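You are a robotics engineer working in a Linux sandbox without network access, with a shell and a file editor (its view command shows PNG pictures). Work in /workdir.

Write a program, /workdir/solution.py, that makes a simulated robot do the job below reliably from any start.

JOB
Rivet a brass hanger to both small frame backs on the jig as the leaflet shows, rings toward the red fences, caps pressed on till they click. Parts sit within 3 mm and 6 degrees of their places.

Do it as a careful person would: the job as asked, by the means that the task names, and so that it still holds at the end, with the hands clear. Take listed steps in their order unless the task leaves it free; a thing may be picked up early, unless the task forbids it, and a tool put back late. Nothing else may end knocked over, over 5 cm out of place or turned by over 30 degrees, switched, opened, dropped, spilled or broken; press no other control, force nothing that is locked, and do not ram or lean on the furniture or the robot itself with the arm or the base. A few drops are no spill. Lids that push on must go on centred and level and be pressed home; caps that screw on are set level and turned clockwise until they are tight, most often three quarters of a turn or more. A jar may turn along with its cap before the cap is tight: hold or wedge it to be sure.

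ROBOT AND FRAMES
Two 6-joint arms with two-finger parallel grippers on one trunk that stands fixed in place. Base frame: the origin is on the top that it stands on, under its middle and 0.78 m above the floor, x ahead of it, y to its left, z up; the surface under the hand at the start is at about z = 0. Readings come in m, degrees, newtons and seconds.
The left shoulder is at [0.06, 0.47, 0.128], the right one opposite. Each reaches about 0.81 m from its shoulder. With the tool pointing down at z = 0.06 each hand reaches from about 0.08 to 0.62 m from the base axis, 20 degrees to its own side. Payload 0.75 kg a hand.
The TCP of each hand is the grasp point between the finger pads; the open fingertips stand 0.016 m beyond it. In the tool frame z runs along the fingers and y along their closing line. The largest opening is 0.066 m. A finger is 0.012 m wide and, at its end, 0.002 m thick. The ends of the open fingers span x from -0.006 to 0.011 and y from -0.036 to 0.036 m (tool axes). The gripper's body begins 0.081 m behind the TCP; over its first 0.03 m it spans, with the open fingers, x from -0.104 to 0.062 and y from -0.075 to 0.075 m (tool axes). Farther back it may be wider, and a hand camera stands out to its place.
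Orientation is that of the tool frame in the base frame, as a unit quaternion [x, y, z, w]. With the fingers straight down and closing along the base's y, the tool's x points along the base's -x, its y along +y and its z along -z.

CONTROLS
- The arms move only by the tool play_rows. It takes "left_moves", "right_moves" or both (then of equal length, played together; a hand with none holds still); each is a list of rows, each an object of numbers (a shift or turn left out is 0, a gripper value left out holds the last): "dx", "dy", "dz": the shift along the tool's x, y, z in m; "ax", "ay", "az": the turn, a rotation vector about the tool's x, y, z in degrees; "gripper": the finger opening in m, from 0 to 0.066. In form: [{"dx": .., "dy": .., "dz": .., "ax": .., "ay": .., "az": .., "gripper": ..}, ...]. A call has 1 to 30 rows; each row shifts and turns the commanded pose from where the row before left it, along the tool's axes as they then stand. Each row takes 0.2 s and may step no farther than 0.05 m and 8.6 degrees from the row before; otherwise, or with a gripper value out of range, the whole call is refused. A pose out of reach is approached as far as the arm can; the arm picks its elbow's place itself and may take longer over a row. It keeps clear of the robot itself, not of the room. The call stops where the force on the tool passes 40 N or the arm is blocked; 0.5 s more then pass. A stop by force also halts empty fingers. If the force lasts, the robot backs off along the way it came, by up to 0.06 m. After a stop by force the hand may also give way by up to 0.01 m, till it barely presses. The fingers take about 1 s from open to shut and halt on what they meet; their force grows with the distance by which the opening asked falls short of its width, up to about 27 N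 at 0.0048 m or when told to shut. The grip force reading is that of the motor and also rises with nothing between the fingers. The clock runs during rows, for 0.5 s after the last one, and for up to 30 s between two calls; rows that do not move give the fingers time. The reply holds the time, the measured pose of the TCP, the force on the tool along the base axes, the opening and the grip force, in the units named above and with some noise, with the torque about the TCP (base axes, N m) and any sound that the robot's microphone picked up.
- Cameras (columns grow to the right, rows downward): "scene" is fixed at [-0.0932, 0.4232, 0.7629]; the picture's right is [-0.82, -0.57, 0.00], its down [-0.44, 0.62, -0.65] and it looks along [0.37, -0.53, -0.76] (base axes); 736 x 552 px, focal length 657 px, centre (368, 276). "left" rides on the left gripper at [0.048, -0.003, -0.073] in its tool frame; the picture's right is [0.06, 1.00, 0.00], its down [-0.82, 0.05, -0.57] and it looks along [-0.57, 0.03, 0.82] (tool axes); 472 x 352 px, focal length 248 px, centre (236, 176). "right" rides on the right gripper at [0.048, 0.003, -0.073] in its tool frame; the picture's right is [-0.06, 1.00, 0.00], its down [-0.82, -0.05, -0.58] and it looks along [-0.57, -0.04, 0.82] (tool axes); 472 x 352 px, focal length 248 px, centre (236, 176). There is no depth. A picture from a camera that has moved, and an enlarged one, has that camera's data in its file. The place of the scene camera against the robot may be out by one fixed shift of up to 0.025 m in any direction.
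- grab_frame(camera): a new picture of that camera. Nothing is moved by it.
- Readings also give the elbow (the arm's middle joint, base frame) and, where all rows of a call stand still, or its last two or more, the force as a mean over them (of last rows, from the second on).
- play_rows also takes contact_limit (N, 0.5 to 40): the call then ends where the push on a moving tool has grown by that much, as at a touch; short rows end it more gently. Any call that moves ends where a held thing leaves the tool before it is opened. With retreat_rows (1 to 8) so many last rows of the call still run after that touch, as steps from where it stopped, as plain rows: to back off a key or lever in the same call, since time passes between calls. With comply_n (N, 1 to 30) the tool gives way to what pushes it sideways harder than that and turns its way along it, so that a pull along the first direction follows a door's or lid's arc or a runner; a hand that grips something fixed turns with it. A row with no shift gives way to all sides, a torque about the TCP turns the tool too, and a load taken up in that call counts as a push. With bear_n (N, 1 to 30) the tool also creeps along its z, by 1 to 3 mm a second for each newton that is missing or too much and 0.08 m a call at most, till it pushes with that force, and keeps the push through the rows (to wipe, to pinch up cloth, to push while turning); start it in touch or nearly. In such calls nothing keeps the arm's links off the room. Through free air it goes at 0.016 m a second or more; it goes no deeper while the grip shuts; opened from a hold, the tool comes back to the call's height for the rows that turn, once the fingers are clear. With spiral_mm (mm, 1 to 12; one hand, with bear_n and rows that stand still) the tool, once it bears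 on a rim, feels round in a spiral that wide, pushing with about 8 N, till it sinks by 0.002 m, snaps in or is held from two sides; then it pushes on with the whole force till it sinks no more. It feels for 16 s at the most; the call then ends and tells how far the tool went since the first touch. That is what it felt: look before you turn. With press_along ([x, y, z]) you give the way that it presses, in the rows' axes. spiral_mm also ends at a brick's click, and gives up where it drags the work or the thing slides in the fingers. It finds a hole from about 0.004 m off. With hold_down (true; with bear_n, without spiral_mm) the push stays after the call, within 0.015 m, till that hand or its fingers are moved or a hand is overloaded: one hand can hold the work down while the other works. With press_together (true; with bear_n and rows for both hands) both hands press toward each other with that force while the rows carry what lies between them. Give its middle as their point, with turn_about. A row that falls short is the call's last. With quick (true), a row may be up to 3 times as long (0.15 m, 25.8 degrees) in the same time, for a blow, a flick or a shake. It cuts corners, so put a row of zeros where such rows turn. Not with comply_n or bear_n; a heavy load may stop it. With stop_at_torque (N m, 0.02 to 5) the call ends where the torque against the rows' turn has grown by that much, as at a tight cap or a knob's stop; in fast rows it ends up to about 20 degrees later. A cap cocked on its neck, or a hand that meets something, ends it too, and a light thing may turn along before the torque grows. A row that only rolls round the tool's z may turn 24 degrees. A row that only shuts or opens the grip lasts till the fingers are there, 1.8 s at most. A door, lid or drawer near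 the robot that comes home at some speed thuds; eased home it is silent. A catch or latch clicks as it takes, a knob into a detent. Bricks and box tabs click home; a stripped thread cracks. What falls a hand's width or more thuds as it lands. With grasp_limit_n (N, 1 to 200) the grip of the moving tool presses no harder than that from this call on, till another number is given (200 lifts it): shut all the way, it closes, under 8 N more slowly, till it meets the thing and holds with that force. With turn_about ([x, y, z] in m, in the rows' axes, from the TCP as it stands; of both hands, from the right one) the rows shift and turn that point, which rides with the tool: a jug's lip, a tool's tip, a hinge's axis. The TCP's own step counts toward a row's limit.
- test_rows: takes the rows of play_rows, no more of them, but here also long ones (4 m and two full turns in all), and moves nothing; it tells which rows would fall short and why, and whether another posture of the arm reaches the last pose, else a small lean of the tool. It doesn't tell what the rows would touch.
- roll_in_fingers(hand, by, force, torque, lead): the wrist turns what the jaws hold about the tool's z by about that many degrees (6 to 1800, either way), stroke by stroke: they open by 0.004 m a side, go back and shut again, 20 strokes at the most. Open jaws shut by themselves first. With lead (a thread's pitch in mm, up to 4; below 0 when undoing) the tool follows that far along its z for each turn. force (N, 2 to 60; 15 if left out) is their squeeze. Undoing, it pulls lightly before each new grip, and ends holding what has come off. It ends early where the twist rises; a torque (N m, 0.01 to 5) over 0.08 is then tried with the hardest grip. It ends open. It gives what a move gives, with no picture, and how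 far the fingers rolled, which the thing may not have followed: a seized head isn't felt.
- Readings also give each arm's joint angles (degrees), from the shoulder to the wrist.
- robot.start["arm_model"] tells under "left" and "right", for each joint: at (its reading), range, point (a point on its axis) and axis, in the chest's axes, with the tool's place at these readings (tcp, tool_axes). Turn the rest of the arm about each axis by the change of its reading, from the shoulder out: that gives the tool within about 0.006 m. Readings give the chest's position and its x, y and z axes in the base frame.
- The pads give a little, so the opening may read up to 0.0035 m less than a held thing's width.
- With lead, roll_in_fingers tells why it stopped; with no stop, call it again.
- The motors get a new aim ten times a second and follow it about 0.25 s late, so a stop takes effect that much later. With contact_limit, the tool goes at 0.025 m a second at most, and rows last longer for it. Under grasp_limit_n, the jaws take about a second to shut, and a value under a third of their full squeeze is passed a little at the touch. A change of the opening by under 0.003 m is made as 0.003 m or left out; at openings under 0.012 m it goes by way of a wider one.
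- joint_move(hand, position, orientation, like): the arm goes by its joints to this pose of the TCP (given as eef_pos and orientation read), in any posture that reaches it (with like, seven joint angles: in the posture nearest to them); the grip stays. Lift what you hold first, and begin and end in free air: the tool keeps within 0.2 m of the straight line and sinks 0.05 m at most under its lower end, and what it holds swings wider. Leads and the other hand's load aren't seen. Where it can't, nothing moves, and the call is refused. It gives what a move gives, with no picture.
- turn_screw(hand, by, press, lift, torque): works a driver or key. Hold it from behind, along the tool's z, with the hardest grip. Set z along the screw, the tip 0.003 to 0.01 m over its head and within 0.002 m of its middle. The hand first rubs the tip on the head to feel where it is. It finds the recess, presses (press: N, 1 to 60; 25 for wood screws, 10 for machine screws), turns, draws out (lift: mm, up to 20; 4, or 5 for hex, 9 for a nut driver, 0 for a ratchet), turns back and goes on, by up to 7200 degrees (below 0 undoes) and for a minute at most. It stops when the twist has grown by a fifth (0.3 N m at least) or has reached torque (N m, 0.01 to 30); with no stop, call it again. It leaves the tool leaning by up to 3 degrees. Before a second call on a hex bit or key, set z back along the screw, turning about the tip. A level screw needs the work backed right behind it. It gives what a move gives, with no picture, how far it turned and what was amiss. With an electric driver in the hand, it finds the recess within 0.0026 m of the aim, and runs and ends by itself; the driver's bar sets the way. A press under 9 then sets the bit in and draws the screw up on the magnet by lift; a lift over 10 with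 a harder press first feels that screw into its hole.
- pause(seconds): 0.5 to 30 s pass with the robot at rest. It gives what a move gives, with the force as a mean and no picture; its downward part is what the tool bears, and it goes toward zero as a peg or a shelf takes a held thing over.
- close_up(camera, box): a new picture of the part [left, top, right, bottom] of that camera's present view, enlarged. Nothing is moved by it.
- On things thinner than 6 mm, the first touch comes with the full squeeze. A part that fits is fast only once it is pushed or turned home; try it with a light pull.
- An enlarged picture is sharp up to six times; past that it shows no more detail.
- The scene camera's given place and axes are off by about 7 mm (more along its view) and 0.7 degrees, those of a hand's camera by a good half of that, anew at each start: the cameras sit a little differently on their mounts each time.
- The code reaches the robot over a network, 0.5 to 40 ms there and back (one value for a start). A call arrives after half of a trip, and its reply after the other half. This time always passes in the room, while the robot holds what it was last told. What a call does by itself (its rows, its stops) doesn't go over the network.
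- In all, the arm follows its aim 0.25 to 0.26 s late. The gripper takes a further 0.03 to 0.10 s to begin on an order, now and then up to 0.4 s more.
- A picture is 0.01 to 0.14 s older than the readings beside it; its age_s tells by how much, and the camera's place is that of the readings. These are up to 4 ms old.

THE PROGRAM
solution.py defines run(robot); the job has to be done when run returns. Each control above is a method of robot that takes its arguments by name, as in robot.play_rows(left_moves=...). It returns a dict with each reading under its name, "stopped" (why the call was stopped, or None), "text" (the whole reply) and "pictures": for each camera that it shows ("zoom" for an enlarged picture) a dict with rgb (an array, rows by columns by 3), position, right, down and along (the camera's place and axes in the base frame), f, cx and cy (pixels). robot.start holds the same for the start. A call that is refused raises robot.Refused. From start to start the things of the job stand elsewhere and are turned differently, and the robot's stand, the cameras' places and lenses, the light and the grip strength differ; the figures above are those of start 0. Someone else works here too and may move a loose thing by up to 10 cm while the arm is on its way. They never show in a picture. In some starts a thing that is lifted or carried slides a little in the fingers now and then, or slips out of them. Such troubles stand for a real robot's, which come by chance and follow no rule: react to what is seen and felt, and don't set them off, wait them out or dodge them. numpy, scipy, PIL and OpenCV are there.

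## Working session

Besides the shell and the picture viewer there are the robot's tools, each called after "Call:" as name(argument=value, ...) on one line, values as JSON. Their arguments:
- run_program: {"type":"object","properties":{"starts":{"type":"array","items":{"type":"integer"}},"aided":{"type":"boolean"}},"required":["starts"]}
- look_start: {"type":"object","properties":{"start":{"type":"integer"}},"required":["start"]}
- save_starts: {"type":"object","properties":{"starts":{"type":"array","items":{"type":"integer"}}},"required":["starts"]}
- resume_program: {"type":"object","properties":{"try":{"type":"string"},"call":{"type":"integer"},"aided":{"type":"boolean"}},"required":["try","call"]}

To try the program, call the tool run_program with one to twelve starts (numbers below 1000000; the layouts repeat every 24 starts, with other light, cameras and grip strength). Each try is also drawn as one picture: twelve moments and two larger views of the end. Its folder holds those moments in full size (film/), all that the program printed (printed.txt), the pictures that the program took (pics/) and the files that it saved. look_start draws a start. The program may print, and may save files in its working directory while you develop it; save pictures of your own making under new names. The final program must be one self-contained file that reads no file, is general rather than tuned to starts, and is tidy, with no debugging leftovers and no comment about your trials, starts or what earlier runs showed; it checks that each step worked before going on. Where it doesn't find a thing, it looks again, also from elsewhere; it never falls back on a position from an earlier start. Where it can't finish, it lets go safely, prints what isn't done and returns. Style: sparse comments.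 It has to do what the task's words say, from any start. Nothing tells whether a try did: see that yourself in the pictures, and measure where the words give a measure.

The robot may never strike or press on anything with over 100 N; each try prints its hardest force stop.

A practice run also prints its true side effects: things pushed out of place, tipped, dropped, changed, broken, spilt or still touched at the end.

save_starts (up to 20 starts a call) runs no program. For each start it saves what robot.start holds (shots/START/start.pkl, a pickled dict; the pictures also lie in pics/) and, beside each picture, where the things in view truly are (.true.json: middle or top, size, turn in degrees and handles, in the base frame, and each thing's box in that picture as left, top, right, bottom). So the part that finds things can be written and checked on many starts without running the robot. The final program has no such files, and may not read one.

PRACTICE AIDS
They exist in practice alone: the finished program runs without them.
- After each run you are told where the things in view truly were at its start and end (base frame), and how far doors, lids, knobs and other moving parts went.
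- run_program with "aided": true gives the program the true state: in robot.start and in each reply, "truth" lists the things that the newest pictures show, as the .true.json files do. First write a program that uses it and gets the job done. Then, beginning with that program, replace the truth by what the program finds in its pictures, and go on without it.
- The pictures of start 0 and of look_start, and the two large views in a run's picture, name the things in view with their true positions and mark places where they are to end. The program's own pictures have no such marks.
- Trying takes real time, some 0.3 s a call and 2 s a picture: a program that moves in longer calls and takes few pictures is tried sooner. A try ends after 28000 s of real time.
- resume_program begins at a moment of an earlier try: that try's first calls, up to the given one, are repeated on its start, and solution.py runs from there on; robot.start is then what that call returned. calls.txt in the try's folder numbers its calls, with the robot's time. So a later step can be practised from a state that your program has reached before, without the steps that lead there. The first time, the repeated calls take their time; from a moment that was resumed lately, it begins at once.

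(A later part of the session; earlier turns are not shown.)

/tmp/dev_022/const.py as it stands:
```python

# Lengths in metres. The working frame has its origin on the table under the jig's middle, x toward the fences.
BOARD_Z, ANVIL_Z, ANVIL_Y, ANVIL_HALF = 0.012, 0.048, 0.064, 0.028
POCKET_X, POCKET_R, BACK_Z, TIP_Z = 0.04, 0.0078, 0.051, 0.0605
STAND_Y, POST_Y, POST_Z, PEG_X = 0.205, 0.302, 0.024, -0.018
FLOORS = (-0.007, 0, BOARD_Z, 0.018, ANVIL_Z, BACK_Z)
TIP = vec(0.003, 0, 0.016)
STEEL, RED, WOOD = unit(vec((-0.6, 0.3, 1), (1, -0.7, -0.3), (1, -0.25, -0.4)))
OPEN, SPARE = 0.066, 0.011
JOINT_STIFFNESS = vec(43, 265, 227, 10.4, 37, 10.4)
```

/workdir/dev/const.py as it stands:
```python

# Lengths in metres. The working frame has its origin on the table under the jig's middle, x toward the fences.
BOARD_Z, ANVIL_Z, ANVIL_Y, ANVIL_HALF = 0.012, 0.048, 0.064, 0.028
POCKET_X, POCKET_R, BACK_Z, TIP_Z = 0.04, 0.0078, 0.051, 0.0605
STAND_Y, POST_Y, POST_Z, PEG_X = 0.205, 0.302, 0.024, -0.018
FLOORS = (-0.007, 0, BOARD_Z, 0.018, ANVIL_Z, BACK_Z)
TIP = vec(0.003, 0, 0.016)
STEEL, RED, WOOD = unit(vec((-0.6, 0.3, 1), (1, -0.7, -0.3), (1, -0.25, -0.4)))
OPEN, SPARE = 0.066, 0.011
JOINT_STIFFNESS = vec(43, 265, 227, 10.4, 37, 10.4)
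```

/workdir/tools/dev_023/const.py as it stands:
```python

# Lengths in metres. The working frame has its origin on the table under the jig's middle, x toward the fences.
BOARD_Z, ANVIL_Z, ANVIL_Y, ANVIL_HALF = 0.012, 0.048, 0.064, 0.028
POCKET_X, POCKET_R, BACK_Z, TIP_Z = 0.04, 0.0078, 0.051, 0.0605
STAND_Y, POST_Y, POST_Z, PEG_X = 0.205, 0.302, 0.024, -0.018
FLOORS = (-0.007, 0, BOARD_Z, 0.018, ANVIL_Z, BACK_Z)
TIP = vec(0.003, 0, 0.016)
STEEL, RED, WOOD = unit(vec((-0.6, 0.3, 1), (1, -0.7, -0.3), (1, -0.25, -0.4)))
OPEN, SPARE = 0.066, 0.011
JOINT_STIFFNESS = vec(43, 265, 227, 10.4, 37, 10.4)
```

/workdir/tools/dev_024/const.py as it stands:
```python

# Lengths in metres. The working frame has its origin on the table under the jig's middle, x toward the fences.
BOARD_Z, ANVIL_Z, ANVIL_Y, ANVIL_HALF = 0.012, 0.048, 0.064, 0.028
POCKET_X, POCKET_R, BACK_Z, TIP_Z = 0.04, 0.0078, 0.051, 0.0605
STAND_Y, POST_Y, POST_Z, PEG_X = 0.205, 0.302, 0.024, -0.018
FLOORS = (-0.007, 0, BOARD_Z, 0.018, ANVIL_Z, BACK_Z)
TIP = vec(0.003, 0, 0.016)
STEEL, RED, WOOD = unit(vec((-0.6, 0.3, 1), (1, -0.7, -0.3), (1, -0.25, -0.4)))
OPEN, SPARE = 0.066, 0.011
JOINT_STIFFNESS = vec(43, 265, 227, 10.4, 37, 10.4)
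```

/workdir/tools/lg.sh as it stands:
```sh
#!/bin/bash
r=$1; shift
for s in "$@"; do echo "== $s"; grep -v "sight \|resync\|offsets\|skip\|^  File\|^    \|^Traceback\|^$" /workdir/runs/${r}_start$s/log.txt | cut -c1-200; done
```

```bash
cd /workdir; ls; ls runs | tail -15; wc -l dev/*.py; cat tools/mk.sh; tools/lg.sh 025 44 | cut -c1-220 | head -250
```

```text
__pycache__
dev
pics
runs
shots
solution.py
start0
tools
024_start4
024_start6
024_start9
025_start24
025_start25
025_start27
025_start28
025_start29
025_start31
025_start35
025_start36
025_start39
025_start41
025_start43
025_start44
   298 dev/arm.py
    44 dev/arm0.py
   188 dev/backs.py
    46 dev/base0.py
    10 dev/const.py
    62 dev/dbg.py
   126 dev/geo.py
   235 dev/job.py
   163 dev/plan.py
   128 dev/search.py
    52 dev/setup.py
   180 dev/shapes.py
   271 dev/small.py
   140 dev/vis.py
    37 dev/x1.py
    24 dev/x2.py
    31 dev/x3.py
    31 dev/x4.py
    57 dev/x5.py
    50 dev/x6.py
    17 dev/x7.py
  2190 total
#!/bin/bash
cd /workdir/dev; cat geo.py const.py dbg.py arm.py vis.py shapes.py plan.py setup.py small.py search.py backs.py job.py "$@" > ../solution.py; python3 -m py_compile ../solution.py
== 44
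[36] fingers [-0.37  0.05  0.14]
[61] fingers [ 0.33 -0.19  0.45]
[63] ----- set_rivet -1
[65] survey right [-147.54 -228.44  247.84] 0
[68] identify rivet [0.   0.13 0.  ] [  69.66 -268.49   16.72] 110 -31 -
[69] identify rivet [0.   0.13 0.  ] [  88.04 -267.     16.72] 110 -9 -
[70] identify rivet [0.   0.12 0.  ] [ -16.15 -308.7    16.72] 110 -91 -
[71] identify rivet [0.18 0.18 0.15] [ -15.76 -133.78   16.72] 110 -92 -
[72] identify rivet [0.   0.08 0.  ] [-51.78 -82.59  52.72] 110 78 -
[74] identify rivet [0.08 0.15 0.  ] [ -75.7  -149.45   16.72] 110 -84 -
[76] survey right [-149.04 -229.03  249.2 ] 0
[79] identify rivet [0.   0.12 0.  ] [-118.89 -371.48    4.72] 110 -11 -
[80] identify rivet [0.  0.1 0. ] [-117.69 -389.52    4.72] 110 -109 -
[81] identify rivet [0.15 0.22 0.12] [-109.78 -118.5    22.72] 110 171 -
[82] identify rivet [0.   0.11 0.  ] [-136.9  -331.59   16.72] 110 89 -
[83] identify rivet [0.   0.14 0.  ] [-188.83 -300.51    4.72] 110 90 -
[84] identify rivet [0.   0.13 0.  ] [ -81.46 -251.44   55.72] 110 -18 -
[85] identify rivet [0.   0.13 0.  ] [-189.   -302.43    4.72] 110 91 -
[88] survey right [ 108.72 -284.96  248.65] -180
[91] identify rivet [0.   0.13 0.  ] [-141.12 -337.74    4.72] 110 -154 -
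[92] identify rivet [0.49 0.49 0.18] [  33.7  -358.21    7.26] 0 69 rivet z7 t0 d2
[95] identify rivet [0.72 0.72 0.25] [  35.6  -356.92    7.3 ] 0 -88 rivet z7 t0 d1
[95] found [  35.6  -356.92    7.3 ] 0
[98] pick right rivet 0 90 0 False 17 [ 0.  0. -0.] seen 0.7 [ 0.02 -0.26  1.33]
[99] poise 0 [-0.48 -0.43 -0.22] elbow 136
[100] at [-1.51 -0.08 -0.81]
[102] in hand [0.49] 0.0049 [-0.26 -0.09  0.01] 0 rivet z8 t0 d2 9
[104] in hand [0.63] 0.0049 [-0.03 -0.01  0.01] 0 rivet z8 t0 d2 33
[108] target 0.8 [-0.02 -0.08  0.02]
[109] in hand [0.61] 0.0049 [ 0.06  0.01 -0.02] 1 rivet z71 t1 d0 71
[114] poise 3 [0.09 0.26 0.05] elbow 92
[115] down 0.9 [ 0.89 -0.27 -2.14] 1 [-4.38 -6.16  0.83]
[120] inspect rivet 0.78 [ 0.7  -0.45  0.06] [ 0.27 -0.36  0.  ]
[120] ----- set_rivet 1
[125] survey left [ 57.01 287.31 245.66] -180
[128] identify rivet [0.45 0.45 0.32] [-128.05  297.19   19.24] 0 -48 rivet z19 t0 d11
[132] identify rivet [0.73 0.73 0.25] [-126.25  295.51   19.29] 0 151 rivet z19 t0 d2
[132] found [-126.25  295.51   19.29] 0
[135] pick left rivet 0 -60 0 False 17 [ 0. -0.  0.] seen 0.65 [-0.04 -0.2   0.22]
[137] poise 1 [-0.54  0.25 -0.85] elbow 136
[138] at [ 0.17 -0.35  0.09]
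[140] in hand [0.43] 0.0046 [ 0.02  0.18 -0.01] 0 rivet z19 t0 d0 20
[142] in hand [0.55] 0.0046 [-0.02  0.05 -0.04] 0 rivet z43 t0 d1 43
[146] target 0.68 [0.01 0.14 0.  ]
[147] in hand [0.52] 0.0046 [ 0.02 -0.06 -0.03] 1 rivet z65 t1 d1 64
[153] poise 4 [-0.01  0.48 -0.61] elbow 55
[154] down 0.6 [-0.26  0.12 -2.4 ] 1 [  6.33 -13.07  -0.2 ]
[159] inspect rivet 0.74 [ 0.11  0.73 -0.09] [-0.15 -0.21 -0.  ]
[159] ----- set_back 1
[164] back 0.79 [0.82 0.01] [ -0.85 205.47  47.97] 0.2
[168] turned 16 [-0.7  -3.8   5.88] [ 3.73 -6.35  8.01]
[174] back 0.8 [ 0.83 -0.  ] [ -4.93 209.23  47.97] 15.6
[180] tip 0.72 [39.41 64.75 60.5 ]
[185] in [-0.77  0.44  0.13] [-0.19  0.1   0.07] [ 104.69   24.15  135.54  -90.41   85.79 -112.64] [-70.  32.  26.]
[191] held 0.86 0.95 [ 2.22 -1.63 -1.02] [ 0.72  8.97 -0.04] hole [40.36 64.02 73.95]
[194] held 0.86 0.94 [ 0.24  0.21 -0.1 ] [-0.19  8.54 -0.  ] hole [39.9  64.85 72.11]
[199] poise 3 [-0.01 -0.56  0.45] elbow 122
[202] down [ 0.49  0.09 -2.77] stub 0.93 [0.19 0.33 0.  ] hole 0.88 [ 0.58  0.43 -2.77]
[212] inspect back 0.66 [-1.57 -1.11 -0.27] [1.11 0.21 0.51] 0.86 [39.08 64.17 60.5 ]
[212] ----- set_back -1
[219] back 0.86 [-0.    0.87] [   0.91 -205.14   48.03] 180.0
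[223] turned 55 [1.61 4.28 5.32] [1.9  4.69 5.56]
[229] back 0.75 [-0.   0.9] [   7.73 -209.7    48.05] -130.0
[233] turned 57 [ 5.42 -0.83  6.75] [5.82 3.83 8.34]
[239] back 0.76 [0.02 0.9 ] [  -1.4  -210.89   48.03] -70.0
[244] turned 54 [2.3  2.63 5.65] [-4.42 -3.16 10.34]
[250] back 0.82 [0.01 0.85] [   1.06 -203.23   48.03] -13.9
[256] tip 0.52 [ 40.65 -64.41  60.5 ]
[261] in [-0.19  0.46  0.92] [0.29 0.1  0.21] [ 101.32   23.69  136.29  -67.58   91.9  -107.82] [-70.  -0.  26.]
[267] held 0.73 0.89 [ 2.05 -0.63 -1.25] [-0.26  7.54 -0.32] hole [ 41.3  -67.18  75.01]
[270] held 0.73 0.91 [ 0.37 -0.27 -0.1 ] [ 0.24  7.6  -0.26] hole [ 40.16 -63.9   72.11]
[273] poise 1 [-0.09 -0.38 -0.63] elbow 121
[276] down [-1.    0.61 -0.94] stub 0.86 [-0.53  0.62  0.  ] hole 0.88 [-0.67  1.08 -0.95]
[286] inspect back 0.83 [-1.06  1.    0.25] [ 0.14 -0.01 -0.09] 0.93 [ 39.51 -63.85  60.51]
[286] ----- set_hanger 1
[291] inspect hanger 0.69 [-0.31  0.08  0.12] [-0.03  0.01  0.29]
[294] pick left hanger 0 0 0 False 29 [ 0.  0. -0.] seen 0.68 [0.02 0.19 0.17]
[296] poise 1 [0.44 0.38 0.16] elbow 123
[297] at [ 0.16  0.08 -0.2 ]
[299] in hand [0.53 0.39] 0.0173 [-0.08  0.15 -0.02] 0 hanger z27 t0 d1 26
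[301] in hand [0.61 0.49] 0.0173 [-0.01  0.03 -0.08] 0 hanger z51 t0 d1 50
[304] target 0.48 [-0.39  0.29  0.01]
[305] in hand [0.58 0.44] 0.0173 [ 0.15  0.04 -0.04] 0 hanger z84 t1 d1 83
[309] poise 2 [-0.42 -0.22 -0.08] elbow 52
[311] in hand [0.37 0.   0.38] 0.0173 [-0.04 -0.04 -0.34] 7 hanger z57 t6 d1 55
[311] down 0.7 [-0.   -0.68 -5.11] 7 [-6.09 10.54 -0.4 ]
[316] inspect hanger 0.54 [-0.09 -0.93  0.47] [-1.17  1.19 -0.45]
[316] ----- set_hanger -1
[321] inspect hanger 0.8 [ 1.14 -0.23  0.01] [ 0.01  0.03 -0.78]
[324] pick right hanger 0 -1 0 False 29 [ 0. -0.  0.] seen 0.66 [-0.3  -0.11  0.58]
[325] poise 0 [-0.35 -0.52 -0.25] elbow 139
[326] at [0.18 0.41 0.4 ]
[328] in hand [0.54 0.4 ] 0.017 [-0.38 -0.29  0.06] 0 hanger z27 t0 d1 27
[330] in hand [0.72 0.58] 0.017 [ 0.13  0.26 -0.  ] 0 hanger z27 t0 d1 53
[333] target 0.6 [-0.84  0.52  0.01]
[334] in hand [0.65 0.5 ] 0.017 [-0.02 -0.06  0.02] 1 hanger z80 t0 d0 79
[337] poise 1 [ 0.29 -0.26 -0.14] elbow 90
[339] in hand [0.57 0.   0.44] 0.017 [-0.05 -0.2  -0.  ] 1 hanger z58 t1 d1 57
[339] down 0.9 [ 0.49 -0.08 -5.27] 1 [-4.57 -6.6  -0.68]
[344] inspect hanger 0.74 [0.1  1.27 0.29] [-0.27  1.26  0.86]
[344] ----- set_cap -1
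[346] survey right [ -47.53 -229.44  251.88] 0
[349] identify cap [0.24 0.24 0.24] [ 37.   -67.39  58.09] 90 -170 rivet z53 t0 d6
[350] identify cap [0.04 0.18 0.  ] [ 44.79 -64.38  56.  ] 0 -47 hanger z54 t0 d7
[351] identify cap [0.   0.12 0.  ] [  70.03 -131.01   25.1 ] 90 -89 -
[352] identify cap [0.2  0.18 0.14] [ 143.15 -187.28   19.1 ] 90 0 -
[353] identify cap [0.04 0.17 0.  ] [ 171.58 -317.87    7.1 ] 90 90 -
[354] identify cap [0.   0.05 0.  ] [ 181.03 -345.9     7.1 ] 90 101 -
[355] identify cap [0.07 0.17 0.  ] [  42.78 -233.11   19.1 ] 90 -87 -
[357] survey right [   5.88 -285.01  247.32] 0
[360] identify cap [0.   0.07 0.  ] [ 143.55 -294.17    7.1 ] 90 180 -
[361] identify cap [0.11 0.22 0.  ] [ 170.48 -316.21    7.1 ] 90 -95 -
[362] identify cap [0.   0.09 0.  ] [ 136.47 -293.78   19.1 ] 90 180 -
[363] identify cap [0.19 0.17 0.11] [  69.6  -346.05    7.1 ] 90 90 -
[364] identify cap [0.  0.1 0. ] [ 101.12 -126.1    25.1 ] 90 -171 -
[365] identify cap [0.  0.1 0. ] [ 166.46 -361.38    7.1 ] 90 122 -
[366] identify cap [0.   0.06 0.  ] [ 143.17 -279.78    7.1 ] 90 -179 -
[369] survey right [ 109.33 -172.25  250.37] 135
[372] identify cap [0.74 0.62 0.22] [128.21  16.78  16.99] 0 -120 cap z17 t0 d6
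[376] identify cap [0.73 0.61 0.35] [127.86  18.57  17.  ] 0 -154 cap z17 t0 d1
[376] found [127.86  18.57  17.  ] 0
[380] pick right cap 0 180 0 False 25 [-0.  0.  0.] seen 0.46 [ 0.09 -0.13  0.47]
[381] poise 0 [-0.41  0.28  0.56] elbow 54
[382] at [ 0.72 -0.17 -0.36]
[384] in hand [0.65 0.61] 0.0132 [-0.16 -0.13  0.05] 0 cap z17 t0 d1 17
[386] in hand [0.64 0.58] 0.0132 [-0.1  -0.    0.01] 0 cap z37 t0 d1 38
[390] target 0.41 [-0.34  0.76  0.01]
[391] in hand [0.69 0.64] 0.0132 [-0.02 -0.02  0.04] 0 cap z85 t1 d0 85
[395] poise 2 [ 0.37 -0.09  0.25] elbow 92
[397] in hand [0.7  0.   0.65] 0.0132 [0.01 0.02 0.01] 2 rivet z53 t1 d0 59
[397] down 0.7 [ 0.81  0.17 -6.34] 2 [-2.13 -3.58  2.09]
[402] inspect cap 0.72 [ 0.43  1.54 -0.02] [ 0.45 -0.68  0.  ]
[402] ----- press_cap -1
[405] inspect cap 0.69 [0.3  0.99 0.06] [0.73 0.08 0.  ]
[408] poise 0 [-0.    0.08 -0.43] elbow 91
[410] press 8 [0.72 0.07 0.69] [2.18 2.55 7.59]
[411] press 14 [0.47 0.05 0.42] [ 3.33  2.97 14.69]
[412] press 19 [0.1  0.07 0.28] [ 1.32  0.4  18.05]
[413] REPLY None snap
[413] press 24 [ 0.24 -0.36 -0.68] [ 3.8   3.52 23.7 ]
[417] inspect cap 0.71 [-0.26  0.7  -0.42] [ 0.62 -0.54  0.  ]
[417] ----- set_cap 1
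[421] survey left [  6.87 230.13 245.05] 0
[424] identify cap [0.17 0.17 0.15] [229.61 178.95   0.1 ] 90 169 -
[425] identify cap [0.   0.14 0.  ] [215.55 210.32   0.11] 90 172 -
[426] identify cap [0.   0.09 0.  ] [137.61 425.39   0.1 ] 90 -97 -
[427] identify cap [0.   0.12 0.  ] [238.34 224.79   0.09] 90 -3 -
[428] identify cap [0.  0.1 0. ] [175.04 202.84   0.09] 90 22 -
[429] identify cap [0.   0.13 0.  ] [217.64 191.67   0.11] 90 123 -
[430] identify cap [0.   0.12 0.  ] [199.54 253.63   0.1 ] 90 -173 -
[433] survey left [109.52 228.58 249.9 ] -180
[436] identify cap [0.   0.12 0.  ] [-28.36 177.84  55.1 ] 90 84 -
[437] identify cap [-0.06  0.18  0.  ] [ 52.17 223.21  19.1 ] 90 0 -
[438] identify cap [-0.06  0.17  0.  ] [ 52.13 223.2   19.1 ] 90 0 -
[439] identify cap [0.   0.12 0.  ] [-58.71 426.21   7.11] 90 0 -
[440] identify cap [0.05 0.15 0.  ] [ 70.02 131.58  25.1 ] 90 -1 -
[441] identify cap [0.   0.04 0.  ] [-51.91 350.52   7.1 ] 90 -101 -
[442] identify cap [-0.07  0.15  0.  ] [39.6  70.39 58.1 ] 90 93 rivet z53 t0 d6
[445] survey left [160.56 285.07 249.58] 0
[448] identify cap [0.   0.11 0.  ] [203.32 249.41   0.1 ] 90 148 -
[449] identify cap [0.21 0.21 0.14] [225.16 176.96   0.1 ] 90 -159 -
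[450] identify cap [0.19 0.17 0.11] [258.6  214.1    0.09] 90 -161 -
[451] identify cap [0.   0.13 0.  ] [218.88 226.14   0.1 ] 90 117 -
[452] identify cap [0.   0.13 0.  ] [186.4  227.04   0.09] 90 92 -
[453] identify cap [0.   0.13 0.  ] [137.24 421.28   0.1 ] 90 -132 -
[454] identify cap [0.1  0.23 0.  ] [154.02 204.64   7.1 ] 90 -178 -
[458] identify cap [0.   0.14 0.  ] [223.75 176.9    0.09] 90 116 -
[462] identify cap [0.18 0.18 0.14] [230.04 178.45   0.09] 90 179 -
[464] survey left [107.81 172.08 248.26] -46
[467] identify cap [0.4  0.26 0.21] [296.84  39.82   7.1 ] 90 133 -
[467] found [296.84  39.82   7.1 ] 90
[467] TROUBLE the cap is out of reach ['set_cap', 'fetch', 'pick']
[470] inspect cap 0.23 [-3.05 -1.31 -0.19] [ 2.83 -1.05  0.01]
[473] inspect cap 0.2 [-2.76  0.52  0.18] [ 1.72 -0.67 -0.01]
[473] ----- set_cap 1
[475] survey left [ 56.74 172.45 251.89] 0
[478] identify cap [0.   0.13 0.  ] [210.79 249.64   0.1 ] 90 172 -
[479] identify cap [0.17 0.17 0.13] [228.22 178.95   0.1 ] 90 128 -
[480] identify cap [0.   0.12 0.  ] [191.44 233.25   0.1 ] 90 146 -
[481] identify cap [0.   0.14 0.  ] [219.47 207.31   0.1 ] 90 -112 -
[482] identify cap [0.18 0.18 0.15] [228.37 178.82   0.1 ] 90 126 -
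[483] identify cap [0.   0.13 0.  ] [259.32 188.08   0.09] 90 -10 -
[484] identify cap [0.   0.12 0.  ] [256.77 186.45   0.1 ] 90 -120 -
[487] survey left [159.18 229.29 251.06] -180
[490] identify cap [0.6  0.51 0.15] [ 69.47 369.7    0.12] 90 -89 cap z0 t90 d3
[493] identify cap [0.61 0.46 0.11] [ 69.93 368.5    0.1 ] 90 -89 cap z0 t90 d2
[493] found [ 69.93 368.5    0.1 ] 90
[497] pick left cap 90 1 15 True 21 [ 0.  0. -0.] seen 0.32 [0.84 1.2  0.03]
[500] poise 2 [ 0.05  0.16 -0.18] elbow 130
[501] at [-0.09 -0.45  0.15]
[503] in hand [0.32 0.47] 0.0097 [-1.55  1.22 -0.52] 89 cap z0 t90 d1 1
[505] in hand [0.55 0.44] 0.0097 [ 0.03 -0.06  0.01] 89 cap z26 t90 d1 26
[509] poise 1 [-0.67  0.71 -0.42] elbow 119
[510] aright 89 [0.   0.21 0.06] [-0.9   0.26  0.28]
[516] identify cap [0.28 0.53 0.13] [ -1.95 205.56  55.1 ] 90 -135 cap z55 t90 d1
[520] identify cap [0.73 0.64 0.16] [ -1.18 206.22  55.13] 90 -135 cap z55 t90 d1
[520] found [ -1.18 206.22  55.13] 90
[524] pick left cap 90 -135 45 False 25 [-0. -0.  0.] seen 0.55 [-0.07 -0.79  0.02]
[526] poise 1 [ 0.27 -0.71  0.14] elbow 93
[527] at [-0.4  -0.8   0.68]
[529] in hand [0.66 0.71] 0.013 [ 1.35  0.17 -0.59] 89 cap z55 t89 d1 57
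[531] in hand [0.69 0.63] 0.013 [-0.01  0.02 -0.03] 89 cap z79 t89 d1 80
[535] poise 0 [-0.69 -0.24 -0.48] elbow 74
[536] aright 5 [-0.03 -0.06  0.05] [-1.78 -0.07  0.16]
[541] identify cap [0.53 0.5  0.06] [-25.72 -65.67  56.04] 0 149 cap z76 t5 d0
[541] found [-25.72 -65.67  56.04] 0
[546] pick right cap 0 60 0 False 25 [ 0.  0. -0.] seen 0.53 [-0.74  1.02  0.18]
[547] poise 0 [-0.08 -0.75 -0.15] elbow 102
[548] at [-0.71  0.27  0.27]
[550] in hand [0.71 0.65] 0.013 [ 0.07 -0.13 -0.01] 0 cap z56 t0 d1 56
[552] in hand [0.68 0.63] 0.013 [-0.03 -0.01  0.02] 0 cap z56 t0 d0 81
[555] target 0.47 [-1.21 -0.27  0.01]
[556] in hand [0.67 0.62] 0.013 [-0.01  0.    0.01] 0 cap z87 t0 d1 86
[560] poise 2 [-0.46 -0.03  0.35] elbow 53
[562] in hand [0.69 0.   0.65] 0.013 [ 0.02  0.01 -0.03] 2 rivet z53 t2 d0 59
[562] down 0.6 [ 0.01  0.55 -6.36] 2 [ -5.32 -10.89  -1.07]
[567] inspect cap 0.7 [-1.41  0.45 -0.15] [ 0.5  -0.61 -0.  ]
[567] ----- press_cap 1
[570] inspect cap 0.66 [-1.17  0.36 -0.06] [0.77 0.15 0.  ]
[574] poise 1 [-0.52  0.24  0.55] elbow 52
[576] press 8 [0.09 0.36 0.64] [-1.93 -4.29  4.27]
[577] press 14 [0.11 0.49 0.02] [ 1.67  1.96 12.96]
[578] REPLY None snap
[578] press 19 [ 0.55  0.19 -0.68] [-0.17 -1.45 16.2 ]
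[582] inspect cap 0.66 [-1.45 -0.15 -0.58] [ 0.71 -0.49  0.  ]
[584] END {1: [], -1: []}
```

```bash
cd /workdir; tools/lg.sh 025 27 | cut -c1-200 | grep -n -B14 -A32 TROUBLE | head -120; cat dev/geo.py dev/const.py dev/dbg.py
```

```text
66-[286] in hand [0.62 0.53] 0.0173 [ 0.06  0.   -0.09] 0 hanger z52 t0 d1 52
67-[289] target 0.56 [-0.4  -0.03  0.01]
68-[290] in hand [0.57 0.45] 0.0173 [ 0.12 -0.01 -0.04] 1 hanger z77 t1 d0 77
69-[298] poise 6 [-0.4   0.41 -0.16] elbow 55
70-[300] in hand [0.51 0.   0.39] 0.0173 [-0.1  -0.06 -0.06] 1 hanger z57 t1 d0 57
71-[300] down 0.3 [-0.62 -0.35 -5.89] 1 [-6.5  11.24 -1.57]
72-[305] inspect hanger 0.56 [-0.92 -0.73  0.26] [-0.48  0.46 -0.08]
73-[305] ----- set_hanger -1
74-[310] inspect hanger 0.81 [ 0.8  -0.13  0.01] [ 0.    0.03 -0.38]
75-[313] pick right hanger 0 0 0 False 29 [ 0. -0.  0.] seen 0.71 [-0.12 -0.51  0.15]
76-[316] poise 2 [-0.21 -0.78  0.54] elbow 140
77-[317] at [ 0.17 -1.24 -0.87]
78-[319] in hand [0.5  0.38] 0.017 [-0.04 -0.19  0.07] 0 hanger z27 t0 d2 26
79-[321] in hand [0.63 0.49] 0.017 [ 0.12 -0.08  0.  ] 0 hanger z27 t0 d2 51
80:[321] TROUBLE the hanger cannot be brought to its place in this grip ['set_hanger', 'set_on']
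81-[330] inspect hanger 0.07 [-1.42  0.22  0.78] [0.12 0.73 0.03]
82-[333] inspect hanger 0.06 [-0.59  0.13  3.01] [2.4  3.89 0.73]
83-[333] ----- set_hanger -1
84-[336] inspect hanger 0.11 [ 0.16 -4.69  0.  ] [ 0.    0.   -0.19]
85-[339] survey right [ 108.51 -227.5   247.26] 180
86-[342] identify hanger [0.51 0.51 0.  ] [  -1.3  -205.49   49.97] 0 167 hanger z51 t0 d0
87-[346] identify hanger [0.56 0.56 0.  ] [  -0.25 -205.22   49.9 ] 0 30 hanger z51 t0 d1
88-[349] pick right hanger 0 -1 0 False 29 [ 0. -0.  0.] seen 0.55 [-0.05 -0.16  0.09]
89-[350] poise 0 [-0.42 -0.35 -0.37] elbow 126
90-[351] at [-0.2   0.02  0.91]
91-[353] in hand [0.35 0.27] 0.0173 [-0.65 -0.21  0.01] 0 hanger z70 t0 d1 50
92-[355] in hand [0.69 0.57] 0.0173 [-0.08 -0.01 -0.02] 0 hanger z75 t0 d1 74
93-[358] target 0.55 [-0.47  0.31  0.01]
94-[359] in hand [0.66 0.51] 0.0173 [ 0.04 -0.02  0.02] 0 hanger z80 t1 d1 79
95-[366] poise 5 [-0.37 -0.31 -0.32] elbow 91
96-[368] in hand [0.5  0.   0.38] 0.0173 [-0.02 -0.11  0.  ] 1 hanger z58 t2 d1 57
97-[368] down 0.7 [-0.   -0.01 -5.48] 1 [-3.93 -5.42 -0.52]
98-[373] inspect hanger 0.73 [-0.15  0.46 -0.21] [-1.27  1.51 -0.14]
99-[373] ----- set_cap -1
100-[375] survey right [ -45.7  -230.89  250.3 ] 0
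101-[378] identify cap [0.65 0.53 0.29] [ 119.37 -212.75   17.01] 0 -160 cap z17 t0 d9
102-[382] identify cap [0.6  0.5  0.18] [ 118.04 -212.53   17.02] 0 -59 cap z17 t0 d1
103-[382] found [ 118.04 -212.53   17.02] 0
104-[386] pick right cap 0 45 0 False 25 [ 0.  0. -0.] seen 0.59 [ 0.8  -0.47  0.36]
105-[389] poise 2 [ 0.88 -0.04  0.41] elbow 107
106-[390] at [-0.41 -0.6   0.75]
107-[392] in hand [0.77 0.71] 0.0129 [ 0.08 -0.33 -0.01] 0 cap z17 t0 d1 17
108-[394] in hand [0.74 0.69] 0.0129 [-0.01 -0.01 -0.  ] 0 cap z41 t0 d1 41
109-[397] target 0.51 [-0.42  0.35  0.01]
110-[398] in hand [0.68 0.63] 0.0129 [0.01 0.   0.02] 1 cap z82 t1 d1 82
111-[407] poise 7 [-0.61  0.05 -0.58] elbow 92
112-[409] in hand [0.77 0.   0.71] 0.0128 [ 0.05  0.01 -0.02] 2 cap z59 t2 d0 59
import contextlib
import copy
import itertools

import cv2
import numpy as np
from scipy.optimize import least_squares
from scipy.spatial.transform import Rotation

X, Y, Z = np.eye(3)


def vec(*a):
    return np.array(a, float)


def unit(v):
    return v / np.linalg.norm(v, axis=-1, keepdims=True)


def rot(v):
    return Rotation.from_rotvec(v).as_matrix()


def turn(axis, degrees):
    return rot(np.radians(degrees) * np.asarray(axis, float))


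def rotvec(R):
    return Rotation.from_matrix(R).as_rotvec()


def pose(R, p):
    T = np.eye(4)
    T[:3, :3], T[:3, 3] = R, p
    return T


def spot(*P):
    return pose(np.eye(3), P)


def inv(T):
    return pose(T[:3, :3].T, -T[:3, :3].T @ T[:3, 3])


def apply(T, P):
    return np.asarray(P) @ T[:3, :3].T + T[:3, 3]


def nudge(x):
    return pose(rot(x[3:6]), x[:3])


def box_points(lo, hi, step):
    axes = [np.linspace(a, b, 2 + int((b - a) / step)) for a, b in zip(lo, hi)]
    P = np.stack(np.meshgrid(*axes), -1).reshape(-1, 3)
    return P[np.any((P == lo) | (P == hi), 1)]


class View:
    """A picture with its camera pose T (camera to base frame)."""

    def __init__(self, picture):
        axes = np.column_stack([picture[k] for k in ("right", "down", "along")])
        u, _, vt = np.linalg.svd(axes)
        self.T = pose(u @ vt, picture["position"])
        self.f = picture["f"]
        self.c = vec(picture["cx"] - 0.5, picture["cy"] - 0.5)
        self.rgb = np.asarray(picture["rgb"], np.float32)
        self.size, self.fingers = vec(*self.rgb.shape[1::-1]), []

    def pixel(self, C):
        return self.c + self.f * C[..., :2] / np.maximum(C[..., 2:], 1e-3)

    def project(self, P):
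        return self.pixel(apply(inv(self.T), P))

    def ray(self, uv):
        d = (np.asarray(uv, float) - self.c) / self.f
        return np.concatenate([d, np.ones_like(d[..., :1])], -1) @ self.T[:3, :3].T

    def on_level(self, uv, z):
        d = self.ray(uv)
        return self.T[:3, 3] + d * (z - self.T[2, 3]) / d[..., 2:]

    def clear(self, margin):
        """1 where the picture is at least margin pixels away from the fingers."""
        mask = np.ones(self.rgb.shape[:2], np.uint8)
        for finger in self.fingers:
            hull = cv2.convexHull(np.clip(self.pixel(finger), -2e4, 2e4).round().astype(np.int32))
            cv2.fillConvexPoly(mask, hull, 0)
        return cv2.erode(mask, np.ones((2 * int(margin) + 3,) * 2, np.uint8)).astype(np.float32)

    def inside(self, uv, margin=2):
        return np.all((uv > margin) & (uv < self.size - 1 - margin), -1)


def sample(image, uv):
    flat = np.asarray(uv, np.float32).reshape(-1, 2)
    pad = -len(flat) % 1024
    grid = np.vstack([flat, np.zeros((pad, 2), np.float32)]).reshape(-1, 1024, 2)
    out = cv2.remap(image, grid, None, cv2.INTER_LINEAR, borderMode=cv2.BORDER_REPLICATE)
    return out.reshape((-1,) + image.shape[2:])[:len(flat)].reshape(uv.shape[:-1] + image.shape[2:])


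def edge(points, tangents, colour):
    """Rows of point, tangent and the way the colour changes toward the tangent's left (zero: any way)."""
    return np.hstack([points, np.broadcast_to(tangents, points.shape), np.broadcast_to(colour, points.shape)])


def segment(a, b, step=0.005, colour=0):
    a, b = np.asarray(a, float), np.asarray(b, float)
    n = max(2, int(np.linalg.norm(b - a) / step))
    return edge(a + (np.arange(n)[:, None] + 0.5) / n * (b - a), unit(b - a), colour)


def rectangle(x0, x1, y0, y1, z, step=0.005, colour=0):
    c = [(x0, y0, z), (x1, y0, z), (x1, y1, z), (x0, y1, z)]
    return np.vstack([segment(c[i], c[(i + 1) % 4], step, colour) for i in range(4)])


def circle(centre, radius, n=24, colour=0):
    a = np.arange(n) * 2 * np.pi / n
    out = np.column_stack([np.cos(a), np.sin(a), 0 * a])
    return edge(centre + radius * out, np.cross(Z, out), colour)

# Lengths in metres. The working frame has its origin on the table under the jig's middle, x toward the fences.
BOARD_Z, ANVIL_Z, ANVIL_Y, ANVIL_HALF = 0.012, 0.048, 0.064, 0.028
POCKET_X, POCKET_R, BACK_Z, TIP_Z = 0.04, 0.0078, 0.051, 0.0605
STAND_Y, POST_Y, POST_Z, PEG_X = 0.205, 0.302, 0.024, -0.018
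FLOORS = (-0.007, 0, BOARD_Z, 0.018, ANVIL_Z, BACK_Z)
TIP = vec(0.003, 0, 0.016)
STEEL, RED, WOOD = unit(vec((-0.6, 0.3, 1), (1, -0.7, -0.3), (1, -0.25, -0.4)))
OPEN, SPARE = 0.066, 0.011
JOINT_STIFFNESS = vec(43, 265, 227, 10.4, 37, 10.4)


import pickle, time, traceback
np.set_printoptions(precision=2, suppress=True, linewidth=200)
LOGFILE, RECORD = [], []
def log(*a):
    if not LOGFILE: LOGFILE.append(open('log.txt', 'w'))
    print(f"[{len(RECORD)}]", *a, file=LOGFILE[0], flush=True)


class Recorder:
    def __init__(self, robot):
        self.robot, self.start, self.Refused, self.truth = robot, robot.start, robot.Refused, robot.start.get("truth")
        self.file, self.seen = open("record.pkl", "wb"), {}
        pickle.dump(robot.start, self.file)

    def __getattr__(self, name):
        def call(**k):
            reply = getattr(self.robot, name)(**k)
            RECORD.append(name)
            light = dict(reply, pictures={n: dict(p, rgb=None) for n, p in (reply.get("pictures") or {}).items()})
            pickle.dump((name, k, light), self.file); self.file.flush()
            self.truth = reply.get("truth") or self.truth
            for o in reply.get("truth") or []:
                self.seen = {k: v for k, v in self.seen.items() if k[0] != o["name"] or np.linalg.norm(np.subtract(k[1], o["centre"])) > 0.01}
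                self.seen[o["name"], tuple(o["centre"])] = o
            if reply.get("stopped") or reply.get("heard"):
                log("REPLY", reply.get("stopped"), reply.get("heard"))
            return reply
        return call


def keep(name, thing):
    with open("kept.pkl", "ab") as f:
        pickle.dump((len(RECORD), name, thing), f)


def keep_view(name, view, extra=None):
    keep(name, (dict(vars(view), rgb=cv2.imencode('.png', view.rgb.astype(np.uint8))[1]), extra))


KNOWN = {}
def true_things(robot, *names):
    jig = np.array([o for o in robot.start["truth"] if o["name"] == "riveting jig"][0]["centre"]) * (1, 1, 0)
    for o in robot.start["truth"] * (not KNOWN) + robot.truth:
        KNOWN[o["name"], tuple(np.round(o["centre"], 2))] = o
    return [(o, np.array(o["centre"]) - jig) for o in KNOWN.values() if o["name"] in names]


SEEN = {}
def truth_near(robot, C):
    if not robot.start.get("truth"):
        return ""
    jig = np.array([o for o in robot.start["truth"] if o["name"] == "riveting jig"][0]["centre"]) * (1, 1, 0)
    things = [(np.linalg.norm((np.array(o["centre"]) - jig - C)[:2]), o) for o in robot.seen.values() if o["name"] in ("press rivet", "rivet cap", "brass hanger")]
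    d, o = min(things, key=lambda t: t[0], default=(1, None))
    return f"{o['name'].split()[1]} z{o['centre'][2] * 1e3:.0f} t{o['tilt']} d{d * 1e3:.0f}" if d < 0.015 else "-"


def diagnose(arm, view, shape, T):
    score, F = recognise(view, shape, [T], 0.003, FREE)
    return f"free {score:.2f} {gap(T, F)[:3] * 1e3} {np.degrees(gap(T, F)[3:]).round()} {truth_near(arm.robot, apply(T, shape.middle))} z{apply(T, shape.middle)[2] * 1e3:.0f}"
```

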